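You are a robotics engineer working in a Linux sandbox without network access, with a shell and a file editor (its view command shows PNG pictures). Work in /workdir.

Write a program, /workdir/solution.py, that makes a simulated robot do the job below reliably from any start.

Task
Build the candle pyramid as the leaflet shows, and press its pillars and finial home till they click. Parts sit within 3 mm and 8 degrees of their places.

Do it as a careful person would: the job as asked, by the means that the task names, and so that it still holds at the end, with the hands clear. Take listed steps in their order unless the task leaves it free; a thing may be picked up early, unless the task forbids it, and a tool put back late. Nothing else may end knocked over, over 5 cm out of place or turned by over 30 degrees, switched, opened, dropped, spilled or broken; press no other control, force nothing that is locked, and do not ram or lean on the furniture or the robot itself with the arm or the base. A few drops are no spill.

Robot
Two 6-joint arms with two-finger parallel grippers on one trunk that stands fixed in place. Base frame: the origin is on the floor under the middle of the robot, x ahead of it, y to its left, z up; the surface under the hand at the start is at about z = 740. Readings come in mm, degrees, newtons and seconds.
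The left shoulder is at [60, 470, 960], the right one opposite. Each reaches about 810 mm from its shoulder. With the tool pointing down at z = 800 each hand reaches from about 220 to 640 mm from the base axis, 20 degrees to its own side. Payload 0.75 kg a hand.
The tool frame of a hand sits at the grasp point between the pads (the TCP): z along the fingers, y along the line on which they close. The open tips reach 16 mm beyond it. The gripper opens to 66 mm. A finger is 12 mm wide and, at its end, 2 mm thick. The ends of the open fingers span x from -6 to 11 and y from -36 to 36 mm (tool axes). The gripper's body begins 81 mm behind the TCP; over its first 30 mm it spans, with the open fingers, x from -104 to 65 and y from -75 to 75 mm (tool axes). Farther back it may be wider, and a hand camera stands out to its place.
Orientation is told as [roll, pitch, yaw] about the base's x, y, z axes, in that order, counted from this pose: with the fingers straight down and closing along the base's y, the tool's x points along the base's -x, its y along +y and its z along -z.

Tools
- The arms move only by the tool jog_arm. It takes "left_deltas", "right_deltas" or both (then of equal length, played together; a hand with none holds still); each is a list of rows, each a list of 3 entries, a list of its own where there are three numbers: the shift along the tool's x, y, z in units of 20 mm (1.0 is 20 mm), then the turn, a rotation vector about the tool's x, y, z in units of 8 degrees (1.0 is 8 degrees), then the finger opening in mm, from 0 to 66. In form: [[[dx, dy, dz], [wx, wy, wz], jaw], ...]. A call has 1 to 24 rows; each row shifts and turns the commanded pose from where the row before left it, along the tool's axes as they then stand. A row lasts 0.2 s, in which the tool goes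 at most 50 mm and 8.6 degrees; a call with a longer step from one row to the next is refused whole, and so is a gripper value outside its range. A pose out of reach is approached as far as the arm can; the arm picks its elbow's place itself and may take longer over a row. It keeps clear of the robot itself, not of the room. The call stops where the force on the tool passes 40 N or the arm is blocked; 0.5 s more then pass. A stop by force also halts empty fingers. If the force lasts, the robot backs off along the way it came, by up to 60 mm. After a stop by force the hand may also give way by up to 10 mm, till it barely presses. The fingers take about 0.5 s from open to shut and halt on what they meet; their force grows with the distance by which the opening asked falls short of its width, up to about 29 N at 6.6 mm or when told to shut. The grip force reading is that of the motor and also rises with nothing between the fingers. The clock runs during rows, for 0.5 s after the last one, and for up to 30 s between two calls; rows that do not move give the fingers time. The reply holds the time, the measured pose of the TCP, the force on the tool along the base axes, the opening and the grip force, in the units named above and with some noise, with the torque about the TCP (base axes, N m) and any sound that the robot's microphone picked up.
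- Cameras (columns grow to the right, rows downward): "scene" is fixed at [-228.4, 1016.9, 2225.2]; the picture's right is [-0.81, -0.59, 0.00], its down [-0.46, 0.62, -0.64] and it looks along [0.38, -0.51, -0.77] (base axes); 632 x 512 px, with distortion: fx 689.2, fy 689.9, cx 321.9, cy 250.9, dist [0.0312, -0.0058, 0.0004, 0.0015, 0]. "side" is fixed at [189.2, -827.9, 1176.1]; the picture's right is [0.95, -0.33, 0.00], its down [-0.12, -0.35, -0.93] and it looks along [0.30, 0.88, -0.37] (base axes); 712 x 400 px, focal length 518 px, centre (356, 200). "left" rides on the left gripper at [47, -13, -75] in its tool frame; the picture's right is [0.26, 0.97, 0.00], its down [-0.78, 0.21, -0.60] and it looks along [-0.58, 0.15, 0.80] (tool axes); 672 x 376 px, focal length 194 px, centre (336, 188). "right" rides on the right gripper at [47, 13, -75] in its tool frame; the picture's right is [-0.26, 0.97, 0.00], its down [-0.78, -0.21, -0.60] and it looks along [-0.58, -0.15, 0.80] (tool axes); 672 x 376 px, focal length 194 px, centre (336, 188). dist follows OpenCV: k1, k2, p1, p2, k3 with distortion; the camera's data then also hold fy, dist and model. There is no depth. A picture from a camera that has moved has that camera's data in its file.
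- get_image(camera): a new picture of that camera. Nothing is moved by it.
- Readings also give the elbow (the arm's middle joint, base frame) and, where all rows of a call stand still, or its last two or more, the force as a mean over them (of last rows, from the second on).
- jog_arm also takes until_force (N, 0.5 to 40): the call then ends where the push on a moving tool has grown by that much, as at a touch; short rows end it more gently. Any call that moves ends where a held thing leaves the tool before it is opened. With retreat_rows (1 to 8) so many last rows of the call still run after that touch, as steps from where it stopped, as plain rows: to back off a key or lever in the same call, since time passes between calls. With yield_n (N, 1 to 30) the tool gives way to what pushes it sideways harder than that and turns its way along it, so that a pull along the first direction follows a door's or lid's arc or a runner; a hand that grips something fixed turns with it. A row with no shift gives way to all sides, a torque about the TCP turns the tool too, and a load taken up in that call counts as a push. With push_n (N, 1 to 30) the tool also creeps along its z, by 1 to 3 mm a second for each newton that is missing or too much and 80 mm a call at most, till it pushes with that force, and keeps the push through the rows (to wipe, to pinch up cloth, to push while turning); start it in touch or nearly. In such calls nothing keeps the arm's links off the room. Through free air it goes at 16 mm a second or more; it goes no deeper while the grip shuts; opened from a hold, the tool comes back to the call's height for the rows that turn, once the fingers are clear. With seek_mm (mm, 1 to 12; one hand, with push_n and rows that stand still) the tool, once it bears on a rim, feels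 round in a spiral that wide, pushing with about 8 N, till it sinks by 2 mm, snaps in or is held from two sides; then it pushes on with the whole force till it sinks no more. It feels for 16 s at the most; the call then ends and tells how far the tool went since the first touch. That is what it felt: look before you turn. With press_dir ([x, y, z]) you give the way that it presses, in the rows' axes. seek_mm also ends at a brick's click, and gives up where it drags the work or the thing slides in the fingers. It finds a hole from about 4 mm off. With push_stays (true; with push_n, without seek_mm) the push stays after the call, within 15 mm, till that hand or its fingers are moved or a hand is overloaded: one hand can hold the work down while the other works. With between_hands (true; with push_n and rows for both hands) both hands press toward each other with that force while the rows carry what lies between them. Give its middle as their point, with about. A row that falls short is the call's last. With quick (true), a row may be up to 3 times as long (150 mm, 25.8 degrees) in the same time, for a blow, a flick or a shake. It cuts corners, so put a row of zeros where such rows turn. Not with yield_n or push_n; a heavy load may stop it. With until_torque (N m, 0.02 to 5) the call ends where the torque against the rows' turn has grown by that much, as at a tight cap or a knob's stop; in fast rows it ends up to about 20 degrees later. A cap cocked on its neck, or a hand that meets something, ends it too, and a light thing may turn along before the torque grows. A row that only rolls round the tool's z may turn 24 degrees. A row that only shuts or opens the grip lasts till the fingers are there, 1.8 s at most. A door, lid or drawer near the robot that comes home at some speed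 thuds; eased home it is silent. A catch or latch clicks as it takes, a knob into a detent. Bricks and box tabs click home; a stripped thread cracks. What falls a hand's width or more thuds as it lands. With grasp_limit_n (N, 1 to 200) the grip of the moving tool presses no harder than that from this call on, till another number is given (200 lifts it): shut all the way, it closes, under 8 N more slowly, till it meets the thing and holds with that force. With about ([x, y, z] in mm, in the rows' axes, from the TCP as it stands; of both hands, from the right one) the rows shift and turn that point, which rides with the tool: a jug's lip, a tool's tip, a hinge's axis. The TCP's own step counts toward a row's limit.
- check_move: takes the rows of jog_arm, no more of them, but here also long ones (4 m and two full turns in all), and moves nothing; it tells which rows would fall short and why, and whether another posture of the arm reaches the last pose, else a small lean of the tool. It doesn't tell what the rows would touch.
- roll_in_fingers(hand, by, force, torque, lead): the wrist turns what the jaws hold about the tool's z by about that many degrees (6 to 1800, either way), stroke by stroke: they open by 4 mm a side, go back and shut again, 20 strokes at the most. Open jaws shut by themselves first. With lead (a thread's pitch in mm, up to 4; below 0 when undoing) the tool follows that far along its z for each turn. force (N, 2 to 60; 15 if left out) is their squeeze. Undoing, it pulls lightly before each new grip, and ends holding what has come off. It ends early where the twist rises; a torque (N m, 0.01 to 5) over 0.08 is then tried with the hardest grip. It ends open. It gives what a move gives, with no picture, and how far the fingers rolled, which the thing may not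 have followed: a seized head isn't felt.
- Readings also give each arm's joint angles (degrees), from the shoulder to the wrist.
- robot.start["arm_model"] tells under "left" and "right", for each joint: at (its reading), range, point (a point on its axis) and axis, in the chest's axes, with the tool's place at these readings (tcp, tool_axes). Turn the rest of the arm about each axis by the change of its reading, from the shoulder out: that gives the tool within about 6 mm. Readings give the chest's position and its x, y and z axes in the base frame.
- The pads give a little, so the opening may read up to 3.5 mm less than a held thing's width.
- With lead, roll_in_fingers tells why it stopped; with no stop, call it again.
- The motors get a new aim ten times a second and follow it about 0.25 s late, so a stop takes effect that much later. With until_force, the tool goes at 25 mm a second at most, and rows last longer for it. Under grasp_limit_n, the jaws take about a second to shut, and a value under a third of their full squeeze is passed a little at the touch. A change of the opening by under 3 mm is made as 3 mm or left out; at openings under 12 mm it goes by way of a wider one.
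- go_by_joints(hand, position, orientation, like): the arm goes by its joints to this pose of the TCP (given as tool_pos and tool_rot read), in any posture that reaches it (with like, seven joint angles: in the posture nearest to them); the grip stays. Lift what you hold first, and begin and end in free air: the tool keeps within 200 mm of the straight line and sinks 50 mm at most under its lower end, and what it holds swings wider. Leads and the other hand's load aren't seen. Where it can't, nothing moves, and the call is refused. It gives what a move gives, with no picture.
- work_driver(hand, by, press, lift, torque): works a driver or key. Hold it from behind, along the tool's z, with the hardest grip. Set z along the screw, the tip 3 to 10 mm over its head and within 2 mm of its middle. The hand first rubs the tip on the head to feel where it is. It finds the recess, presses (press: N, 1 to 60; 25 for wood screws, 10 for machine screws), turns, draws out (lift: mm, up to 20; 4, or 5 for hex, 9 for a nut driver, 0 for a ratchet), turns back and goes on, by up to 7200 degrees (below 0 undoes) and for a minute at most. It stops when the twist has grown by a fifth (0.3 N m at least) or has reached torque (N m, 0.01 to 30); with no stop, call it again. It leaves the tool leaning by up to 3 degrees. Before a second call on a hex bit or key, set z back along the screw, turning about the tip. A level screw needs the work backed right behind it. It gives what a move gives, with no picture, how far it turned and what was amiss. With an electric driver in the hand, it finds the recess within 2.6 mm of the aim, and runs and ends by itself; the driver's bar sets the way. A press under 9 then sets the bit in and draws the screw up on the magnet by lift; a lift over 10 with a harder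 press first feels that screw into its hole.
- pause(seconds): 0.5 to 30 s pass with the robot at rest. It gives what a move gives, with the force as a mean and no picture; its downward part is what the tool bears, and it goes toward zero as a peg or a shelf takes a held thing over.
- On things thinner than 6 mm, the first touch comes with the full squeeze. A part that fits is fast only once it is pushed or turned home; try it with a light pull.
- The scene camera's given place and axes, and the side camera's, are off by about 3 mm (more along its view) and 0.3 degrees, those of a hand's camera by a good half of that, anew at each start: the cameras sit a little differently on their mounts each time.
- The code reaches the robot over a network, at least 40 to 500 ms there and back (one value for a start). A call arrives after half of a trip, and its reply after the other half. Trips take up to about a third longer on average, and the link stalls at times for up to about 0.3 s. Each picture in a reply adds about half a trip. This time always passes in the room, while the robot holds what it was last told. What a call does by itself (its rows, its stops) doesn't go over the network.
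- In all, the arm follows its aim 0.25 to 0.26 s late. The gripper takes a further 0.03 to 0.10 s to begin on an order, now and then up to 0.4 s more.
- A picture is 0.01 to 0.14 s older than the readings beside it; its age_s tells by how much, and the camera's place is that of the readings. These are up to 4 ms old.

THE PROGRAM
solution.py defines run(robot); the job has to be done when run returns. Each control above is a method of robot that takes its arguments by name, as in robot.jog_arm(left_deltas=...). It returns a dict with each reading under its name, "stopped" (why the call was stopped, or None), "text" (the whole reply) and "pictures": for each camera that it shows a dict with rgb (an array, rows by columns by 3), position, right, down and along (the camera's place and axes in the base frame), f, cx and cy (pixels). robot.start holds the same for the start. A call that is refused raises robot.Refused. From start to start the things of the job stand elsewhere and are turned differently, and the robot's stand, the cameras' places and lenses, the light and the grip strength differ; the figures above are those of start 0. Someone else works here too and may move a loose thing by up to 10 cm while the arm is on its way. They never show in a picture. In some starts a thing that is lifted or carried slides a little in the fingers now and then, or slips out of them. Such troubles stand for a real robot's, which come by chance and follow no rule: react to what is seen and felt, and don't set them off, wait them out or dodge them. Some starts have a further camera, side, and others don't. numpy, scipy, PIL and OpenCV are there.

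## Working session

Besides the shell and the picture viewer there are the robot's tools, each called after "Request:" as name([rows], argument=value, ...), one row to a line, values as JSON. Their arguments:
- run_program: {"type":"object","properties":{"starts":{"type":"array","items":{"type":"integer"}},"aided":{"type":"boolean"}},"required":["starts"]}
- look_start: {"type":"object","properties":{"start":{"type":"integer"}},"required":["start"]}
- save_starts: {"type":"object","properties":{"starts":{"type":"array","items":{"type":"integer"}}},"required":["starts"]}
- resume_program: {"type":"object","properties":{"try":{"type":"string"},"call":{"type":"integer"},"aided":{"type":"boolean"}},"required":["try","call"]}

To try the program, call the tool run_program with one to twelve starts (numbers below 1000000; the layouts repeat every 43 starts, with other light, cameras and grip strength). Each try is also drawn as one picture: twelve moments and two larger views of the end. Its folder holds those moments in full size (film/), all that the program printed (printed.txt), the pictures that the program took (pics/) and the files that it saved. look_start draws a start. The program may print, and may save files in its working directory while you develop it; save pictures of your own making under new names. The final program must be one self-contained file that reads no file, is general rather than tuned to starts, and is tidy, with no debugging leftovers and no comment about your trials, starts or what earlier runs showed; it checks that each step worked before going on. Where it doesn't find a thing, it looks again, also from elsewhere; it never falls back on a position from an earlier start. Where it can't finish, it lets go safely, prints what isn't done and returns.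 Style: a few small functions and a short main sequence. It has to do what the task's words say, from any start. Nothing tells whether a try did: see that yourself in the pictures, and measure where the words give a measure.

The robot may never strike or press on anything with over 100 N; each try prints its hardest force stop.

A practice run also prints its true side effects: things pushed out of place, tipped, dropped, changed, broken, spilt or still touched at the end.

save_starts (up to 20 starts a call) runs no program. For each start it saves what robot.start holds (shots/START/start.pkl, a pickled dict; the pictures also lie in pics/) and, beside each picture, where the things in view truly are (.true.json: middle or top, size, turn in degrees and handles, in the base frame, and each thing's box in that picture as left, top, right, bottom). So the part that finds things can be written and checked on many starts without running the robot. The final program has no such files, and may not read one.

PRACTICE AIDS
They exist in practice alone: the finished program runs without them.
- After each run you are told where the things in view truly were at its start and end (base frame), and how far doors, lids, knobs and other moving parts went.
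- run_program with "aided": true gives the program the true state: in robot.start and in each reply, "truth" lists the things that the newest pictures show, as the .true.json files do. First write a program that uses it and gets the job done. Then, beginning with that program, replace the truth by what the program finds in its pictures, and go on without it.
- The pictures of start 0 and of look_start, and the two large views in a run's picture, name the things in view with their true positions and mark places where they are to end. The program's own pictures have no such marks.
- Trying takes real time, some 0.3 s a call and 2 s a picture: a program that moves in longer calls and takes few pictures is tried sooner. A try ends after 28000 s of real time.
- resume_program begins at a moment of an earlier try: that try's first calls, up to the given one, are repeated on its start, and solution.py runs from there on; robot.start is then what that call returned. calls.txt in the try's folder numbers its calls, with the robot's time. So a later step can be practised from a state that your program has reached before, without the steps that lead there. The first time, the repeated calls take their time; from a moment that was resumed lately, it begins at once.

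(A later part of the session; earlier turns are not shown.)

```bash
cd /workdir; cat src/p9_skills*; cat rec.py; cat /tmp/sh.py /tmp/ed.py
```

```text
# ---------------------------------------------------------------- picking and placing

IN_HAND = (0.8, 0.3, 0.8, 1.2, 2.5, 1.2)
SLIP = (4, 0.4, 6, 3, 12, 3)
EMPTY = 1.5
PECKS = [(0, 0), (0, 0), (1, 0), (-1, 0), (0, 1), (0, -1), (2, 0), (-2, 0)]
PRESS_FORCES = (8, 14, 20, 25, 30, 34)


def close_in(shop, plan, part):
    """Bring the open fingers round a part under the camera's eye."""
    arm, grip = plan.arm, plan.grip
    shop.travel(arm, exits(part.T @ grip.T)[0], grip.opening)
    for distance in (16, 0):
        view = shop.look(arm)
        log("  near", part.kind, view.scores.get(part), step_between(arm.tool.T, part.T @ grip.T))  #dev
        if not shop.track(view, part):
            raise Trouble("it isn't where it was", part if shop.track(view, part.lineage()[-1]) else part.lineage()[-1])
        arm.slide(part.T @ grip.T @ shift(0, 0, -distance))
    if np.linalg.norm(step_between(arm.tool.T, part.T @ grip.T)[:3]) > 2:
        arm.slide(part.T @ grip.T)
    log("  close", step_between(np.eye(4), inverse(arm.tool.T) @ part.T @ grip.T))  #dev
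    arm.grip = grip


def shut(arm):
    """Shut the fingers, and check that they have met what they should."""
    arm.set_opening(0)
    log("  width", arm.width, arm.grip.width)  #dev
    if arm.width < EMPTY or abs(arm.width + 1 - arm.grip.width) > 3.5 * arm.grip.play:
        raise Trouble("the grip missed")


def back_off(arm):
    """Open the fingers and draw them back."""
    arm.set_opening(arm.grip.opening)
    arm.held = arm.grip = None
    arm.slide(exits(arm.tool.T)[0])


def pick(shop, plan, part):
    """Grip a part and lift it."""
    arm, grip = plan.arm, plan.grip
    close_in(shop, plan, part)
    shut(arm)
    pads = arm.tool.T @ grip.pads
    aside = (inverse(pads) @ part.T @ grip.T @ grip.pads)[1, 3]
    lift = max(LIFT, ENTRY[part.kind] + 10) if shop.one("base") in part.lineage()[1:] else LIFT
    T = shift(*-aside * pads[:3, 1]) @ part.T @ grip.T @ inverse(grip.held)
    shop.settle(part, arm.tool, T, np.multiply(IN_HAND, grip.play), pads)
    arm.held, part.seat = part, None
    arm.slide(shift(0, 0, 20 if part.kind == "base" else lift) @ arm.tool.T, 90, free=False)
    watch(shop, arm)


def watch(shop, arm, target=None):
    """Look at the held part and at what it is going onto; follow it if it has slid in the fingers."""
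    part, pads = arm.held, arm.tool.T @ arm.grip.pads
    shop.belief.loosen(part, np.multiply(IN_HAND, 0.2), pads)
    before = part.local  #dev
    view = shop.look(arm)
    if arm.width < EMPTY:
        raise Trouble("it slipped out of the fingers")
    if not shop.confirm(view, part, SLIP, pads) and not find_in_hand(shop, view):
        arm.grip = arm.grip.but(rough=True)
        if target:
            raise Trouble("it has shifted in the fingers")
    log("  held", view.scores.get(part), step_between(before @ shift(*part.shape.middle), part.local @ shift(*part.shape.middle)), arm.width, view.scores.get(target))  #dev
    if target and not shop.track(view, target) and not shop.track(view, shop.one("base")):
        raise Trouble("the base isn't where it was", shop.one("base"))


def find_in_hand(shop, view):
    """Find a held part again that has slid or swung far in the fingers."""
    arm, part = view.arm, view.arm.held
    pads = arm.tool.T @ arm.grip.pads
    swings = [turn("y", angle) for angle in (0, 20, -20, 45, -45)] + [turn("x", angle) for angle in (20, -20)]
    for drop, swing in itertools.product((0, 8, 16), swings):
        T = shift(0, 0, -drop) @ pads @ swing @ inverse(pads) @ part.T
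        if shop.try_moved(view, part, inverse(part.T) @ T, SLIP, pads):
            return True
    return False


def carry(shop, arm, places, target):
    """Bring the held part over the place that suits the hold best; returns its index and the part's turn there."""
    part = arm.held
    entry = ENTRY[part.kind] if target else 0
    visits = Visits(arm, arm.grip.but(T=inverse(part.local)), part, equal_poses(part, places), entry + HOVER)
    end = visits.best(shop.obstacles(part))[1]
    if end is None:
        return None
    k = min(range(len(places)), key=lambda k: np.linalg.norm(places[k][:3, 3] - end[:3, 3]))
    log("  carry", k, arm.joints_for(end @ inverse(part.local)).round())  #dev
    shop.travel(arm, end @ shift(0, 0, entry + HOVER) @ inverse(part.local))
    watch(shop, arm, target)
    return k, inverse(places[k]) @ end


def thread(shop, arm, target, place, mouth):
    """Get the held part into the mouth of a hole that lies this high over its place, in light pecks."""
    part = arm.held

    def move(height, aside, speed=80, free=True):
        arm.slide(shift(*aside) @ place() @ shift(0, 0, mouth + height) @ inverse(part.local), speed, free)

    def miss(aside):
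        return apply(inverse(place()), part.T[:3, 3] - aside) - UP * mouth
    for ahead, across in PECKS:
        sight = unit((part.T[:3, 3] - arm.camera.T[:3, 3]) * [1, 1, 0])
        aside = ahead * sight + across * np.cross(UP, sight)
        for tries, height in enumerate((7, 3, 2.6, 2.3, 2, 2, 2)):
            move(height, aside, free=height + mouth > ENTRY[part.kind])
            if tries < 2:
                watch(shop, arm, target)
            log("  hover", miss(aside), step_between(place(), part.T)[3:])  #dev
            if tries and np.linalg.norm(miss(aside)[:2]) < 0.45 + 0.1 * tries and miss(aside)[2] < 4.5:
                break
        move(-7, aside, 40, free=False)
        log("  peck", (ahead, across), miss(0), arm.force)  #dev
        if miss(0)[2] < -3.5:
            return
    raise Trouble("it doesn't go in")


def lower(arm, place):
    """Lower the held part till it bears lightly."""
    height = apply(inverse(place), arm.held.T[:3, 3])[2]
    arm.slide(shift(*place[:3, 2] * -(height + 4)) @ arm.tool.T, 40, free=False)
    log("  down", step_between(place, arm.held.T), arm.force)  #dev


def let_go(shop, arm, parent):
    """Leave the held part where it is; returns whether it is then seen there."""
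    part = arm.held
    if part.kind in SUPPORTS:
        shop.settle(part, None, laid_flat(part.T), np.multiply(FLAT, 0.3))
    else:
        shop.settle(part, parent, part.T, (0.7, 0.7, 1, 2, 2, 2))
    arm.held = None
    unsettle(shop, parent)
    back_off(arm)
    view = shop.look(arm)
    seen = shop.track(view, part)
    log("  left", view.scores.get(part), seen)  #dev
    return seen


def unsettle(shop, body):
    """Allow for a body, and what carries it, having been moved a little by a touch."""
    for link in body.lineage() if body else []:
        shop.belief.loosen(link, (0.5, 0.5, 0, 0, 0, 0.5) if link.kind == "base" else (0.2, 0.2, 0.1, 0.4, 0.4, 3))


def holder(shop, part):
    return next((arm for arm in shop.arms if arm.held is part), None)


def set_down(shop, part, places):
    """Take a part to one of some places on the table."""
    if not holder(shop, part):
        plan = plan_transfer(shop.arms, part, places, shop.obstacles(part))
        if not plan.arm:
            raise Trouble("no grip would do")
        pick(shop, plan, part)
    arm = holder(shop, part)
    chosen = carry(shop, arm, places, None)
    if not chosen:
        raise Trouble("there is no place to put it down")
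    place = places[chosen[0]] @ chosen[1]
    arm.slide(shift(0, 0, 6) @ place @ inverse(part.local), 80)
    arm.slide(shift(0, 0, -3) @ place @ inverse(part.local), 40, free=False)
    if not let_go(shop, arm, None):
        raise Trouble("it didn't stay where it was put", part)


def resting_places(shop, part):
    """Poses in which a part could be put down, well clear of the other things."""
    xy = np.mgrid[300:620:20, -480:481:20].reshape(2, -1).T
    others = np.vstack([apply(body.T, body.shape.skin(8)[0]) for body in shop.bodies if body is not part])
    room = cKDTree(others[others[:, 2] > BOARD_Z + 1, :2]).query(xy)[0] - part.shape.radius
    ways = 0.9 * part.shape.radius * (np.array(list(np.ndindex(3, 3))) - 1)
    floors = [floor_heights(shop.bodies, xy + way) for way in ways]
    room[(np.ptp(floors, axis=0) > 0) | (floors[4] > BOARD_Z) | ~shop.on_table(xy, part.shape.radius + 15)] = -1
    worth = np.minimum(room, 50) + np.minimum(np.linalg.norm(xy - shop.one("base").T[:2, 3], axis=1), 260) / 3
    worth -= np.linalg.norm(xy - part.middle[:2], axis=1) / 15 + np.abs(xy[:, 0] - 420) / 10
    places = []
    for _ in range(3):
        k = np.where(room > 4, worth, -np.inf).argmax()
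        places += [shift(*xy[k], floors[4][k]) @ T for T in resting_poses(part.kind, 45) if room[k] > 4]
        room[np.linalg.norm(xy - xy[k], axis=1) < 90] = -1
    return [T for T in places if (T[2, 2] < 0.99 or part.kind in ("turntable", "hub", "yoke"))
            and (T[2, 1] < 0 or part.kind != "vane")]


def lay_handier(shop, part, seats):
    """Lay a part down so that it can better be taken to a seat; returns whether there was such a way."""
    obstacles, places = shop.obstacles(part), resting_places(shop, part)
    costs = np.array([plan_transfer(shop.arms, Body(part.kind, T), seats, obstacles).cost for T in places])
    handy = [T for T, cost in zip(places, costs) if cost < min(costs.min() + 1.5, AWKWARD)]
    for options in (handy, places) if handy else ():
        plan = plan_transfer(shop.arms, part, options, obstacles, GRIPS[part.kind] + ROUGH_GRIPS.get(part.kind, []))
        log("  handier", len(options), "of", len(places), costs.min().round(1), round(plan.cost, 2), plan.arm and plan.grip.width)  #dev
        if plan.cost < (AWKWARD + 2 if options is handy else np.inf):
            pick(shop, plan, part)
            set_down(shop, part, options)
            return True
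    return False


# ---------------------------------------------------------------- the pyramid

AWKWARD, TRIES = 7.0, 8
SEAT = 15.8
SEATS = {
    "turntable": ("base", [shift(0, 0, SEAT)]),
    "fir": ("turntable", [shift(0, 0, PLATE) @ FIGURE_SOCKETS[0]]),
    "toadstool": ("turntable", [shift(0, 0, PLATE) @ FIGURE_SOCKETS[1]]),
    "snowman": ("turntable", [shift(0, 0, PLATE) @ FIGURE_SOCKETS[2]]),
    "candle": ("base", [shift(*at, SEAT) for at in CUPS]),
    "pillar": ("base", [shift(*at, SEAT) for at in PILLAR_SOCKETS]),
    "yoke": ("base", [shift(0, 0, SEAT + 114)]),
    "spindle": ("turntable", [shift(0, 0, PLATE)]),
    "hub": ("spindle", [shift(0, 0, 121.7)]),
    "vane": ("hub", [shift(0, 0, 19) @ slot for slot in SLOTS]),
    "finial": ("hub", [shift(0, 0, 19)]),
}


def seat_pose(shop, kind, k):
    """Where a part of this kind belongs, as the things that hold it now stand."""
    parent, seats = SEATS[kind]
    T = shop.one(parent).T @ seats[k]
    if kind == "yoke":
        a, b = (apply(pillar.T, UP * 114) for pillar in sorted(shop.all("pillar"), key=lambda pillar: pillar.seat))
        return shift(*(a + b) / 2) @ turn("z", bearing(a - b))
    if kind == "spindle":
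        axis = apply(shop.one("yoke").T, UP * 5) - T[:3, 3]
        return pose(T[:3, 3], Rotation.align_vectors([axis], [T[:3, 2]])[0].as_matrix() @ T[:3, :3])
    return T


def free_seats(shop, kind):
    return [k for k in range(len(SEATS[kind][1])) if all(part.seat != k for part in shop.all(kind))]


def sits(shop, part, k):
    """Whether a part is where it belongs."""
    x, y, z = apply(inverse(seat_pose(shop, part.kind, k)), part.T[:3, 3])
    tilt = angle_between(seat_pose(shop, part.kind, k)[:3, 2], part.T[:3, 2])
    log("SITS", part.kind, np.array([x, y, z, tilt]))  #dev
    return math.hypot(x, y) < 2.5 and z < (5 if part.kind in PRESS_GRIPS else 2.5) and tilt < 6.5


def best_plan(shop, parts):
    """The part that is best taken to a free seat next, and the plan for it."""
    seats = [seat_pose(shop, parts[0].kind, k) for k in free_seats(shop, parts[0].kind)]
    lying = [part for part in parts if part.T[2, 2] < 0.9]
    plans = [(part, plan_transfer(shop.arms, part, seats, shop.obstacles(part))) for part in lying or parts]
    return min(plans, key=lambda option: option[1].cost)


def turn_rotor(shop, parts):
    """Turn the rotor so that one of these vanes can be put in; returns whether there was such a way."""
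    hub = shop.one("hub")
    vanes = [vane for vane in shop.all("vane") if vane.seat is not None]
    for angle in (30, -30, 60, -60, 90, -90, 120, -120) if vanes else ():
        with turned_by(hub, angle):
            if best_plan(shop, parts)[1].cost > AWKWARD:
                continue
        step = float(np.clip(angle, -60, 60))
        spin = hub.T @ turn("z", step) @ inverse(hub.T)
        plans = [(vane, plan_transfer(shop.arms, vane, [spin @ vane.T], shop.obstacles(*vanes), ROOT_GRIPS))
                 for vane in vanes]
        vane, plan = min(plans, key=lambda option: option[1].cost)
        log("  rotor", angle, plan.cost)  #dev
        if plan.arm:
            close_in(shop, plan, vane)
            arm = plan.arm
            arm.set_opening(plan.grip.width + 4)
            arc = [hub.T @ turn("z", share * step) @ vane.local @ plan.grip.T for share in np.linspace(0, 1, 9)[1:]]
            arm.follow([arm.joints_for(T) for T in arc], 40, free=False)
            hub.local = hub.local @ turn("z", step)
            shop.belief.loosen(hub, (0.3, 0.3, 0.1, 0.5, 0.5, 6))
            back_off(arm)
            shop.track(shop.look(arm), hub)
            return True
    return False


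@contextlib.contextmanager
def turned_by(body, angle):
    before = body.local
    body.local = before @ turn("z", angle)
    try:
        yield
    finally:
        body.local = before


def take_next(shop, parts):
    """Pick up one of these like parts, or else make one handier to take."""
    kind = parts[0].kind
    part, plan = best_plan(shop, parts)
    log("PLAN", kind, plan.arm and plan.arm.side, round(plan.cost, 2), *([(plan.grip.T @ plan.grip.pads)[:3, 3], plan.grip.T[:3, 2], plan.arm.joints_for(part.T @ plan.grip.T).round()] if plan.arm else []))  #dev
    if plan.cost > AWKWARD:
        if kind == "vane" and turn_rotor(shop, parts):
            return
        if lay_handier(shop, part, [seat_pose(shop, kind, k) for k in free_seats(shop, kind)]):
            return
    if not plan.arm:
        raise Trouble("no grip would do")
    pick(shop, plan, part)


def put_in(shop, arm):
    """Put the held part into a free seat, or else lay it down."""
    part = arm.held
    target, free = shop.one(SEATS[part.kind][0]), free_seats(shop, part.kind)
    chosen = not arm.grip.rough and carry(shop, arm, [seat_pose(shop, part.kind, k) for k in free], target)
    if not chosen:
        return set_down(shop, part, resting_places(shop, part))
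    k, spin, clicks = free[chosen[0]], chosen[1], arm.clicks

    def place():
        return seat_pose(shop, part.kind, k) @ spin
    for mouth in (ENTRY["spindle"], 19.5) if part.kind == "spindle" else (ENTRY[part.kind],):
        thread(shop, arm, target, place, mouth)
    lower(arm, place())
    part.clicked = arm.clicks > clicks
    watch(shop, arm, target)
    if not let_go(shop, arm, target):
        raise Trouble("it didn't stay in its place", part)
    if not sits(shop, part, k):
        raise Trouble("it doesn't sit right")
    part.seat = k


def fit_part(shop, parts):
    """Put one of these like parts into its place, unless it is there already."""
    if not any(arm.held for arm in shop.arms):
        for part, k in itertools.product(parts, free_seats(shop, parts[0].kind)):
            if shop.one("base") in part.lineage() and sits(shop, part, k):
                part.seat = k
                return
        take_next(shop, parts)
    for arm in shop.arms:
        if arm.held:
            put_in(shop, arm)


def press_home(shop, part):
    """Press a pillar or the finial down till it clicks."""
    plan = plan_transfer(shop.arms, part, [part.T], shop.obstacles(part), PRESS_GRIPS[part.kind])
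    log("PRESS", part.kind, plan.arm and plan.arm.side, round(plan.cost, 2), *([plan.grip.T[:3, 2], plan.arm.joints_for(part.T @ plan.grip.T).round()] if plan.arm else []))  #dev
    if not plan.arm:
        raise Trouble("no grip would do")
    arm, clicks = plan.arm, plan.arm.clicks
    close_in(shop, plan, part)
    shut(arm)
    try:
        arm.push_down(PRESS_FORCES, 9)
    finally:
        part.clicked = arm.clicks > clicks
        shop.belief.loosen(part, (0.4, 0.4, 2, 1, 1, 0))
        unsettle(shop, part.parent)
    back_off(arm)
    shop.track(shop.look(arm), part)
    sits(shop, part, part.seat)  #dev
    if not part.clicked:
        raise Trouble("it didn't click")


def base_spot(shop):
    """A place for the base that both arms reach well, and that is clear of the other things."""
    xy = np.mgrid[330:600:6, -120:140:6].reshape(2, -1).T
    xy = xy[shop.on_table(xy, 102)]
    cost = sum((np.maximum(np.linalg.norm(xy - SHOULDERS[side][:2], axis=1) - easy, 0) / 50) ** 2
               for side, easy in (("left", 520), ("right", 560)))
    for body in shop.bodies:
        if body.kind != "base":
            gap = cKDTree(apply(body.T, body.shape.skin(8)[0])[:, :2]).query(xy)[0] - 98
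            cost += np.where(gap < 8, 100, 0 if body.kind in SUPPORTS else np.maximum(60 - gap, 0) / 20)
    return xy[cost.argmin()]


def place_base(shop, base):
    """Stand the base where both arms can build on it."""
    spot = base_spot(shop)
    if holder(shop, base) or np.linalg.norm(base.T[:2, 3] - spot) > 15 or abs(bearing(base.T[:3, 0]) % 180 - 135) > 25:
        set_down(shop, base, [shift(*spot, TABLE_Z) @ turn("z", yaw) for yaw in (-45, -33, -57)])
    base.seat = 0


def next_step(shop):
    """The first step of the leaflet that isn't done: its name, a function and what that works on."""
    base = shop.one("base")
    if base.seat is None and not shop.riders(base):
        return "the base", place_base, base
    for kind in SEATS:
        if kind in DEV.get("skip", ()):  #dev
            continue  #dev
        loose = [part for part in shop.all(kind) if part.seat is None]
        for part in shop.all(kind):
            if kind in PRESS_GRIPS and part.seat is not None and not part.clicked:
                return f"the click of {kind} {len(shop.all(kind)) - len(loose)}", press_home, part
        if loose:
            return f"{kind} {len(shop.all(kind)) - len(loose) + 1}", fit_part, loose
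    return None


def recover(shop, suspect):
    """Get the hands clear after some trouble, and look for what may have got lost."""
    suspects = [suspect] if suspect else []
    for arm in shop.arms:
        with contextlib.suppress(Trouble):
            if arm.held and arm.width < EMPTY:
                suspects.append(arm.held)
                shop.lose(arm.held)
                arm.held = None
            if arm.held:
                arm.slide(shift(0, 0, 25) @ arm.tool.T, 80, free=False)
            elif arm.grip:
                back_off(arm)
    for body in suspects:
        shop.look_again(body)


def build(shop):
    """Work through the leaflet; returns the name of the step that couldn't be done, if any."""
    tries = collections.Counter()
    while step := next_step(shop):
        name, action, subject = step
        tries[name] += 1
        dev_step(shop, name)  #dev
        if tries[name] > TRIES or not shop.find_missing():
            return name
        try:
            action(shop, subject)
        except Trouble as trouble:
            log("TROUBLE", name, trouble)  #dev
            recover(shop, trouble.suspect)
    return None


def inspect(shop):
    """Look at the pyramid from all round; returns the parts that aren't seen in their places."""
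    parts = [body for body in shop.things if body.kind in SEATS and body.seat is not None]
    shares = collections.defaultdict(list)
    for view in shop.look_at(shop.one("base").T[:3, 3] + UP * 110, 210, shop.arms):
        shop.track(view, shop.one("hub"))
        for part, (count, share) in matches(view, shop.bodies + view.arm.fingers, parts).items():
            shares[part] += [share] if count >= SEEN else []
    log("INSPECT", [(part.kind, np.round(shares[part], 2)) for part in parts])  #dev
    return [part for part in parts if max(shares[part], default=1) < BORNE_OUT or not sits(shop, part, part.seat)]


def mend(shop):
    """Put back small parts that have come out of place; returns what is still amiss, if anything."""
    amiss = inspect(shop)
    if amiss and all(part.kind in ("fir", "toadstool", "snowman", "candle", "vane") for part in amiss):
        for part in amiss:
            part.seat = None
            shop.look_again(part)
        if undone := build(shop):
            return undone
        amiss = inspect(shop)
    return ", ".join(f"the seat of a {part.kind}" for part in amiss)


def clear_hands(shop):
    """Lay down what is still held, and take the hands away."""
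    for arm in shop.arms:
        with contextlib.suppress(Trouble):
            if arm.held:
                set_down(shop, arm.held, resting_places(shop, arm.held))
        with contextlib.suppress(Trouble):
            if arm.grip:
                back_off(arm)
        with contextlib.suppress(Trouble):
            shop.go(arm, own_side(arm, *PARKED))


def find_things(shop):
    """Survey the table, if need be again from elsewhere; returns whether that worked."""
    for offset in ((0, 0, 0, 0, 0), (-20, 30, 30, 10, 5)):
        with contextlib.suppress(Trouble):
            shop.survey(offset)
            return shop.find_missing()
    return False


def run(robot):
    shop = Workshop(robot)
    undone = build(shop) or mend(shop) if find_things(shop) else "finding all the parts"
    clear_hands(shop)
    print(f"Not done: {undone}, and what comes after." if undone else "The pyramid is built.")
import pickle,time,os,sys
class Rec:
    """records every call to log.pk"""
    def __init__(s,robot):
        s.robot=robot;s.start=robot.start;s.Refused=robot.Refused;s.f=open('log.pk','wb');s.n=0;s.t=robot.start.get('t',0);s.t0=time.time();s.put(dict(name='start',reply=dict(robot.start)))
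        s.out=open('out.txt','w')
    def put(s,x): pickle.dump(x,s.f);s.f.flush()
    def pr(s,*a): print('[%d %.0f %.0f]'%(s.n,s.t,time.time()-s.t0),*a,file=s.out,flush=True)
    def note(s,**k): s.put(dict(name='note',n=s.n,**k))
    def __getattr__(s,name):
        def call(**k):
            try: r=getattr(s.robot,name)(**k)
            except s.Refused as e:
                s.pr('REFUSED',name,e);s.put(dict(name=name,args=k,refused=str(e)));raise
            s.n+=1;s.t=r.get('t',s.t);s.put(dict(name=name,args=k,reply=dict(r),n=s.n))
            x=[l for l in r['text'].split('\n') if not l.startswith(('left_','right_','chest','t:','left joints','right joints','stops so far'))]
            if name!='get_image' and (x or r['stopped']): s.pr('>>',r['stopped'],*x)
            return r
        return call
def records(run):
    f=open(f'/workdir/runs/{run}/log.pk','rb')
    while 1:
        try: yield pickle.load(f)
        except (EOFError,pickle.UnpicklingError): return
import sys;sys.path.insert(0,'/workdir')
from vt import *
from rec import records
import pickle,time,lib
@functools.cache
def looks(run):
    out={};pic=None
    for r in records(run):
        if r['name']=='get_image': pic=list(r['reply']['pictures'].values())[0]
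        if r['name']=='note' and r['what']=='look':
            v=View(pic,r['gain']);v.T=r['T'];v.note=r;v.bodies=[Body(k,T) for k,T,_,_ in r['bodies']];v.sc=[s for _,_,s,_ in r['bodies']];out[r['n']]=v
    return out
def draw(v,k=2,box=None,gamma=.7,label=''):
    want=[i for i,s in enumerate(v.sc) if s is not None];E=Edges(v,v.bodies,want)
    tr=soft_match(*E.evidence(v),np.zeros(len(E.uv)),.8)[1]
    im=overlay(v,E,k,box,np.clip(tr*1.5,0,1),gamma);cv2.putText(im,label,(5,20),0,.7,(0,255,255),2);return im
def show(items,k=1.6,box=(40,376,100,572),n=2,name='a'):
    cv2.imwrite(f'/workdir/v/{name}.png',grid([draw(looks(run)[c],k,box,label=f'{run[-7:]} {c}') for run,c in items],n))
if __name__=='__main__':
    run=sys.argv[1];show([(f'{run}_start{s}',c) for s,c in eval(sys.argv[2])],*eval(sys.argv[3]) if len(sys.argv)>3 else ())
def sub(p,*pairs):
    p='/workdir/src/'+p;s=open(p).read()
    for a,b in pairs:
        assert s.count(a)==1,(p,a,s.count(a))
        s=s.replace(a,b)
    open(p,'w').write(s)
def between(p,a,b,new):
    p='/workdir/src/'+p;s=open(p).read();i=s.index(a);j=s.index(b,i) if b else len(s)
    open(p,'w').write(s[:i]+new+s[j:])
```

```bash
cd /workdir; cat /tmp/t23.py; cat vt.py; ls runs/012_start15; cut -c1-220 runs/012_start15/out.txt | head -120
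```

```text
from sh import *
L=[v for s in (3,12,26,29,19,15) for v in looks(f'012_start{s}').values()]
C=[]
for v in L:
    b=[b for b in v.bodies if b.kind=='base']
    if not b or abs(b[0].T[2,3]-740)>1: continue
    b=b[0];a0=bearing(apply(inverse(b.T),v.T[:3,3]))
    for a in (a0,a0+180):
        p=apply(b.T@turn('z',a),[98,0,10]);n=(b.T@turn('z',a))[:3,0];d=v.T[:3,3]-p;uv=v.project(p)
        if v.inside(uv,15) and apply(inverse(v.T),p)[2]>30 and np.linalg.norm(d)<330:
            ow=v.cast(uv+np.array([[0,0],[4,0],[-4,0],[0,4],[0,-4.]]),v.bodies)[1]
            if all(o<0 or v.bodies[o] is b for o in ow): C.append((math.degrees(math.atan2(d[2],d@n)),apply(inverse(v.T),p)[2],v,p,n,b,a))
ims=[]
for lo in range(15,160,9):
    c=sorted([x for x in C if lo<=x[0]<lo+9],key=lambda x:x[1])
    if not c: continue
    e,dist,v,p,n,b,a=c[0];t=np.cross(UP,n);w=unit(np.cross(unit(v.T[:3,3]-p),t));w*=np.sign(w@(UP*np.cos(np.radians(e))-n*np.sin(np.radians(e))))
    A,B=np.meshgrid(np.arange(-5,5,.08),np.arange(16,-16,-.08));uv=v.project(p+A[...,None]*t+B[...,None]*w).astype('f4')
    im=cv2.remap(np.clip(v.rgb[...,::-1],0,255).astype('u1'),uv[...,0],uv[...,1],cv2.INTER_CUBIC)
    for y in range(-14,15,2): cv2.line(im,(0,int((16-y)/.08)),(20 if y else 50,int((16-y)/.08)),(255,0,0));cv2.putText(im,str(y),(22,int((16-y)/.08)+4),0,.35,(255,0,0))
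    cv2.putText(im,'%d %d'%(e,dist),(40,20),0,.55,(0,0,255),2);ims.append(im)
cv2.imwrite('/workdir/v/a.png',grid(ims,14))
from lib import *
from tools import *
import kin
def fingers(tool,w): return [Body('finger',tool@shift(0,w/2)),Body('other finger',tool@shift(0,-w/2))]
def toolpose(r,h): return pose(*kin.pose(r,h))
def flat(x,y,z,yaw): return shift(x,y,z)@turn('z',yaw)
def truth_bodies(s):
    t=truth(s);B=[]
    get=lambda n:[x for x in t if x['name']==n]
    c=get('pyramid candle');yaw=c[0]['yaw']+90;m=np.mean([x['centre'] for x in c],0)
    R=flat(m[0],m[1],748,yaw);B.append(Body('right board',R))
    for a in CANDLE_STANDS:B.append(Body('candle',R@shift(*a)))
    for a in PILLAR_STANDS:B.append(Body('pillar',R@shift(*a)))
    B.append(Body('spindle',R@shift(*SPINDLE_STAND)))
    y=get('yoke')[0];Lb=flat(*y['centre'][:2],748,y['yaw']);B.append(Body('left board',Lb));B.append(Body('yoke',Lb@shift(0,0,8)))
    for n,k in (('pyramid base','base'),('turntable','turntable'),('wooden fir','fir'),('toadstool','toadstool'),('snowman','snowman'),('rotor hub','hub')):
        for x in get(n):
            if x['tilt']<3:B.append(Body(k,flat(*x['centre'][:2],x['foot_top_z'][0],x['yaw'])))
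    for k,x in enumerate(get('vane')):
        if x['tilt']<4 and abs(x['centre'][2]-766)<2:B.append(Body('vane',Lb@VANE_STANDS[k]))
    return B
def overlay(view,E,k=3,box=None,col=None,gamma=.7):
    im=(255*(np.clip(view.rgb[...,::-1],0,255)/255)**gamma).astype('u1');im=up(im,k)
    for i,(u,v) in enumerate(E.uv):
        c=(255,255,0) if col is None else (255*float(col[i]),255*float(col[i]),255*float(1-col[i]))
        cv2.circle(im,(int(((u+.5)*k-.5)*8),int(((v+.5)*k-.5)*8)),7,c,-1,cv2.LINE_AA,3)
    im=im[::-1,::-1]
    if box is not None: im=im[int(box[0]*k):int(box[1]*k),int(box[2]*k):int(box[3]*k)]
    return np.ascontiguousarray(im)
def coarse(view,B,want,rng=22):
    E=Edges(view,B,want);m=E.colour[:,0]!=E.colour[:,1];E.keep(m&(E.colour!=BLACK).all(1))
    if len(E.uv)<30: return 0
    E.keep(np.arange(len(E.uv))%max(1,len(E.uv)//350)==0)
    P=np.concatenate([E.uv-2*E.across,E.uv+2*E.across]);C=np.r_[E.colour[:,0],E.colour[:,1]]
    d=np.c_[(P-view.centre)/view.f,np.ones(len(P))];n=len(E.uv)
    c=np.zeros(3)
    for st,r in ((.8,(7,7,3)),(.3,(3,3,4))):
        g=np.mgrid[-r[0]:r[0]+1,-r[1]:r[1]+1,-r[2]:r[2]+1].reshape(3,-1).T*[st,st,st*1.6]+c
        Rm=Rotation.from_rotvec(g,degrees=True).as_matrix()
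        uv=view.pixels(np.einsum('ni,kij->knj',d,Rm)*100);a=view.agreement(uv,C)
        sc=(a[:,:n]*a[:,n:]).mean(1)-0.0005*(g**2).sum(1);c=g[sc.argmax()]
    view.T=view.T@pose(np.zeros(3),Rotation.from_rotvec(c,degrees=True).as_matrix())
    return sc.max()
def fitcam(view,B,want,prior=(8,8,8,3,3,3),passes=(3,1.5,.8)):
    T0=view.T.copy();W=np.diag(1/np.array(prior,float)**2)
    for s0 in passes:
        E=Edges(view,B,want);E.keep((E.colour!=BLACK).all(1))
        if len(E.uv)<10: return None
        off,st=E.evidence(view);J=-E.jacobian(view,view.T[:3,3]);d=np.zeros(6);d0=step_between(T0,view.T)
        for sg in np.geomspace(s0,max(s0/2.5,.6),6):
            miss,w=soft_match(off,st,J@d,sg);H=(J*w[:,None]).T@J
            d+=np.linalg.solve(H+W,(J*w[:,None]).T@miss-W@(d+d0))
        view.T=nudged(view.T,d)
    return E,w,miss,H
def fitbody(views,occ,b,prior=(8,8,4,15,15,15),passes=(5,3,1.5,.8)):
    T0=b.T.copy();W=np.diag(5/np.array(prior,float)**2)
    for s0 in passes:
        c=apply(b.T,b.shape.middle);Es=[Edges(v,[b]+o,[0]) for v,o in zip(views,occ)]
        Z=[(*E.evidence(v),E.jacobian(v,c)) for E,v in zip(Es,views) if len(E.uv)]
        if not Z:return 0,0
        off,st,J=(np.concatenate(z) for z in zip(*Z));d=np.zeros(6)
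        for sg in np.geomspace(s0,max(s0/2.5,.6),5):
            miss,w=soft_match(off,st,J@d,sg);H=(J*w[:,None]).T@J;d+=np.linalg.solve(H+W,(J*w[:,None]).T@miss-W@d)
        b.T=nudged(b.T@shift(*b.shape.middle),d)@shift(*-b.shape.middle)
    return w.mean(),len(w)
calls.txt
ck104.pkl
ck124.pkl
ck136.pkl
ck168.pkl
ck183.pkl
ck190.pkl
ck197.pkl
ck224.pkl
ck239.pkl
ck244.pkl
ck249.pkl
ck25.pkl
ck254.pkl
ck259.pkl
ck264.pkl
ck269.pkl
ck274.pkl
ck35.pkl
ck42.pkl
ck68.pkl
ck88.pkl
film
film.png
log.pk
out.txt
pics
printed.txt
solution.py
[25 37 184] right board [0.57, 0.52, 0.65, 0.57, 0.62, 0.54]
[25 37 185] left board [0.63, 0.58, 0.57, 0.66, 0.6, 0.52]
[25 37 186] found base [578.  28. 756.] [ 0. -0.  1.]
[25 37 190] found turntable [ 397. -246.  768.] [-0.    0.01  1.  ]
[25 37 190] found hub [427. 223. 763.] [0.01 0.   1.  ]
[25 37 191] found vane [372. 356. 750.] [ 0.17 -0.99  0.03]
[25 37 191] found fir [ 397. -471.  768.] [-0.    0.01  1.  ]
[25 37 192] found toadstool [ 494. -443.  771.] [0.02 0.01 1.  ]
[25 37 192] found snowman [ 452. -355.  773.] [-0.    0.01  1.  ]
[25 37 193] found finial [523. 165. 758.] [ 0.99 -0.04  0.1 ]
[25 37 193] STEP the base
[27 52 252]   near base (864, 0.48923173276607335) [ 16.6  -13.02 -28.16  -0.03  -0.11   0.1 ]
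[29 54 262]   near base (944, 0.4499419542211898) [  8.04  -7.82 -11.32  -0.14  -0.31   0.04]
[30 57 271]   close [-0.07 -1.07 -0.68 -0.08 -0.32  0.28]
[31 58 279]   width 21.6 21.4
[33 60 297]   held (849, 0.5449224629009131) [-0.47  0.15  0.91 -0.35 -2.47 -0.35] 21.6 None
[33 60 297]   carry 0 [-43.  45.  83. -43.  40.  82.]
[34 64 320] >> stopped in row 8 (left hand): the arm was blocked; the commanded pose is now the measured one stops so far: 1 stopped in row 8 (left hand): the arm was blocked; the commanded pose is now the measured one
[34 64 320] TROUBLE the base stopped in row 8 (left hand): the arm was blocked; the commanded pose is now the measured one
[35 66 333] >> None stops so far: 1
[35 66 333] STEP the base
[35 66 333]   carry 0 [-43.  45.  83. -43.  40.  82.]
[36 68 345] >> None stops so far: 1
[36 68 345]   astray [-0.3  -0.18  0.65 -0.59  0.17  0.41]
[37 68 350]    doubted ('base', 845, 0.05)
[37 68 350] moved? base (845, 0.054714381508904675) 0.05 -> 0.21 [ -1.61  -2.06  -2.65  -4.24 -10.38 -12.93]
[37 68 351] moved? base (845, 0.054714381508904675) 0.05 -> 0.21 [ -1.63  -1.84  -2.41  -4.    -9.9  -13.  ]
[37 68 351] moved? base (845, 0.054714381508904675) 0.05 -> 0.07 [ 6.91 -1.11 -5.99  4.09 20.13  0.47]
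[37 68 352] moved? base (845, 0.054714381508904675) 0.05 -> 0.19 [ -1.45  -1.37  -2.37  -3.93 -10.97 -12.3 ]
[37 68 352] moved? base (845, 0.054714381508904675) 0.05 -> 0.02 [  8.27  -0.04 -17.81   0.06  44.85  -0.08]
[37 68 352] moved? base (845, 0.054714381508904675) 0.05 -> 0.05 [-20.52  -0.7    6.11   0.97 -43.37  -3.95]
[37 68 353] moved? base (845, 0.054714381508904675) 0.05 -> 0.05 [ 3.11 -7.   -5.95 20.77  4.63  5.08]
[37 68 353] moved? base (845, 0.054714381508904675) 0.05 -> 0.12 [ -0.29   5.16  -4.34 -18.46  -5.26  -9.43]
[37 68 354] moved? base (845, 0.054714381508904675) 0.05 -> 0.21 [ -0.33  -1.31   0.26  -6.31 -10.38 -11.69]
[37 68 354] moved? base (845, 0.054714381508904675) 0.05 -> 0.07 [ 4.9  -4.68  1.74  7.52 13.97 -0.3 ]
[37 68 355] moved? base (845, 0.054714381508904675) 0.05 -> 0.19 [ -0.4   -2.47  -2.77  -4.29 -11.23 -11.71]
[37 68 355] moved? base (845, 0.054714381508904675) 0.05 -> 0.0 [  8.78  -0.32 -11.26   0.33  42.23  -0.49]
[37 68 355] moved? base (845, 0.054714381508904675) 0.05 -> 0.08 [ -8.22  -1.43   2.21   0.43 -22.39  -4.95]
[37 68 356] moved? base (845, 0.054714381508904675) 0.05 -> 0.07 [-1.54 -3.24  0.84 11.41  0.51  3.64]
[37 68 356] moved? base (845, 0.054714381508904675) 0.05 -> 0.18 [ -4.     1.29   6.18 -11.52  -9.88 -14.05]
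[37 68 356] moved? base (845, 0.054714381508904675) 0.05 -> 0.2 [  1.76  -0.52   1.8   -5.45 -10.69  -9.08]
[37 68 357] moved? base (845, 0.054714381508904675) 0.05 -> 0.08 [10.49 -5.91  3.12  7.03 15.79 -5.31]
[37 68 357] moved? base (845, 0.054714381508904675) 0.05 -> 0.16 [  3.27   0.82   4.11  -6.68 -12.27  -7.02]
[37 68 358] moved? base (845, 0.054714381508904675) 0.05 -> 0.06 [12.97 -0.2  -2.49 -0.7  38.16 -1.38]
[37 68 358] moved? base (845, 0.054714381508904675) 0.05 -> 0.15 [  4.9    0.6    4.2   -6.38 -13.37  -5.33]
[37 68 358] moved? base (845, 0.054714381508904675) 0.05 -> 0.04 [-1.25 -2.79  2.99 16.23  3.53  8.27]
[37 68 359] moved? base (845, 0.054714381508904675) 0.05 -> 0.16 [  0.07   0.73   6.03 -11.09 -12.07 -10.01]
[37 68 359]   held (845, 0.054714381508904675) [ 0.   -0.   -0.    0.01  0.    0.  ] 20.1 None
[38 80 426] >> None stops so far: 1
[39 82 438] >> None stops so far: 1
[40 84 450] >> None stops so far: 1
[41 86 458] >> None stops so far: 1
[42 86 463]    doubted ('base', 789, 0.1)
[42 86 464] moved? base (789, 0.09728311609039575) 0.1 -> 0.46 [ 0.55 -3.54 -0.01 -0.    0.   18.64]
[42 86 464]   left (824, 0.4641172208380341) True
[42 86 464] STEP turntable 1
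[42 86 464] PLAN turntable right 0.7 [ 0.  0. 35.] [-0.12  0.39 -0.91] [ 45.  24. 117. -38.  36. 102.]
[43 92 487] >> None stops so far: 1
[44 97 512] >> None stops so far: 1
[45 97 518]   near turntable (474, 0.7327531310295491) [ 12.46  -4.41 -29.09  -0.02  -0.33  -0.44]
[46 100 530] >> None stops so far: 1
[47 100 534]   near turntable (482, 0.6941220159628285) [  6.2   -1.45 -13.32   0.11  -0.69  -0.04]
[48 103 542] >> None stops so far: 1
[49 104 548] >> None stops so far: 1
[49 104 548]   close [-0.05 -0.26 -2.32  0.01 -0.06  0.31]
[50 106 556] >> None stops so far: 1
[50 106 556]   width 14.7 15.2
[51 107 566] >> None stops so far: 1
[52 107 570]    doubted ('candle', 35, 0.25)
[52 107 570]   held (454, 0.601518653796216) [ 0.35 -0.15  0.19 -0.09 -0.16  0.04] 14.7 None
[52 107 570]   carry 0 [56. 45. 74. -5. 36. 12.]
[53 112 599] >> None stops so far: 1
[54 112 605]   held (455, 0.4627532117143079) [ 0.01 -0.05  0.14 -0.    0.01 -0.1 ] 14.7 (589, 0.42368906030631787)
[55 115 616] >> None stops so far: 1
[56 115 620]   held (456, 0.4556459186768602) [ 0.   -0.02  0.1  -0.01 -0.01 -0.03] 14.7 (636, 0.4459552646793982)
[56 115 620]   hover [ 0.72 -2.3   6.65] [-0.09  0.58  0.1 ]
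[57 117 629] >> None stops so far: 1
[58 117 632]   held (453, 0.47351841421003) [ 0.01 -0.02  0.07  0.01 -0.02 -0.04] 14.7 (658, 0.463724855929257)
[58 117 632]   hover [-0.2  -0.76  3.56] [0.03 0.22 0.03]
[59 119 642] >> None stops so far: 1
[59 119 642]   hover [-0.85  0.36  3.22] [0.2  0.14 0.06]
[60 121 653] >> None stops so far: 1
[60 121 653]   hover [ 0.22 -1.14 -0.28] [-0.01  0.21  0.12]
[61 122 661] >> None stops so far: 1
[61 122 661]   hover [ 0.27 -2.11  1.34] [-0.14  0.19 -0.14]
[62 124 670] >> None stops so far: 1
[62 124 670]   hover [ 0.33 -0.46  1.89] [ 0.03 -0.22 -0.12]
[63 125 679] >> None stops so far: 1
[63 125 679]   peck (0, 0) [-0.42  0.18 -7.19] [-2.5 -4.5  1. ]
[64 127 689] >> None stops so far: 1
[64 127 689]   down [-0.15  0.84 -0.94  0.29  0.08 -0.01] [-1.8 -2.6  7. ]
[65 127 695]   held (453, 0.4854621091716034) [-0.05 -0.05 -0.03 -0.01 -0.21 -0.43] 14.6 (783, 0.46784615882811853)
[66 130 707] >> None stops so far: 1
[67 132 716] >> None stops so far: 1
[68 132 720]   left (440, 0.6267725892964409) True
[68 132 720] SITS turntable [ 0.05  0.36 -0.15  0.21]
[68 132 720] STEP pillar 1
[68 132 720] PLAN pillar right 0.2 [ -0.   0. 103.] [ 0.47  0.05 -0.88] [ 25.  40.  74. -12.  39.  26.]
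[69 137 737] >> None stops so far: 1
[70 137 741]   near pillar (213, 0.5324193971028645) [ 17.11   1.19 -29.04   0.13  -0.46  -0.17]
[71 139 746] >> None stops so far: 1
[72 139 750]   near pillar (244, 0.5138681404654074) [  7.85   1.57 -13.09   0.3   -0.28   0.18]
[73 142 758] >> None stops so far: 1
[73 142 758]   close [-0.6  -0.5   0.48  0.12  0.29 -0.09]
[74 143 764] >> None stops so far: 1
[74 143 764]   width 13.6 15.2
[75 145 774] >> None stops so far: 1
[76 145 777]   held (229, 0.4308545135496726) [-0.46 -0.16  0.53  0.04 -0.57 -0.13] 13.6 None
[76 145 777]   carry 0 [49. 40. 70. -1. 39.  3.]
[77 149 796] >> None stops so far: 1
[78 149 802]   held (225, 0.4899074175282242) [ 0.02 -0.02 -0.05 -0.05 -0.07 -0.12] 13.5 (335, 0.47771357733491854)
[79 151 812] >> None stops so far: 1
[80 151 816]   held (218, 0.47997999459054946) [ 0.01 -0.03  0.02  0.03 -0.    0.02] 13.5 (376, 0.4208572466544237)
[80 151 816]   hover [-0.92 -0.37  7.1 ] [0.07 0.12 0.09]
[81 154 826] >> None stops so far: 1
[82 154 830]   held (217, 0.4881926459072747) [ 0.03 -0.01 -0.01  0.07  0.03  0.12] 13.5 (379, 0.42101982179195957)
[82 154 830]   hover [0.05 0.34 3.45] [ 0.07  0.04 -0.08]
[83 156 840] >> None stops so far: 1
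[83 156 840]   peck (0, 0) [-0.09 -0.67 -7.07] [0.4 0.5 2.8]
[84 158 849] >> None stops so far: 1
```

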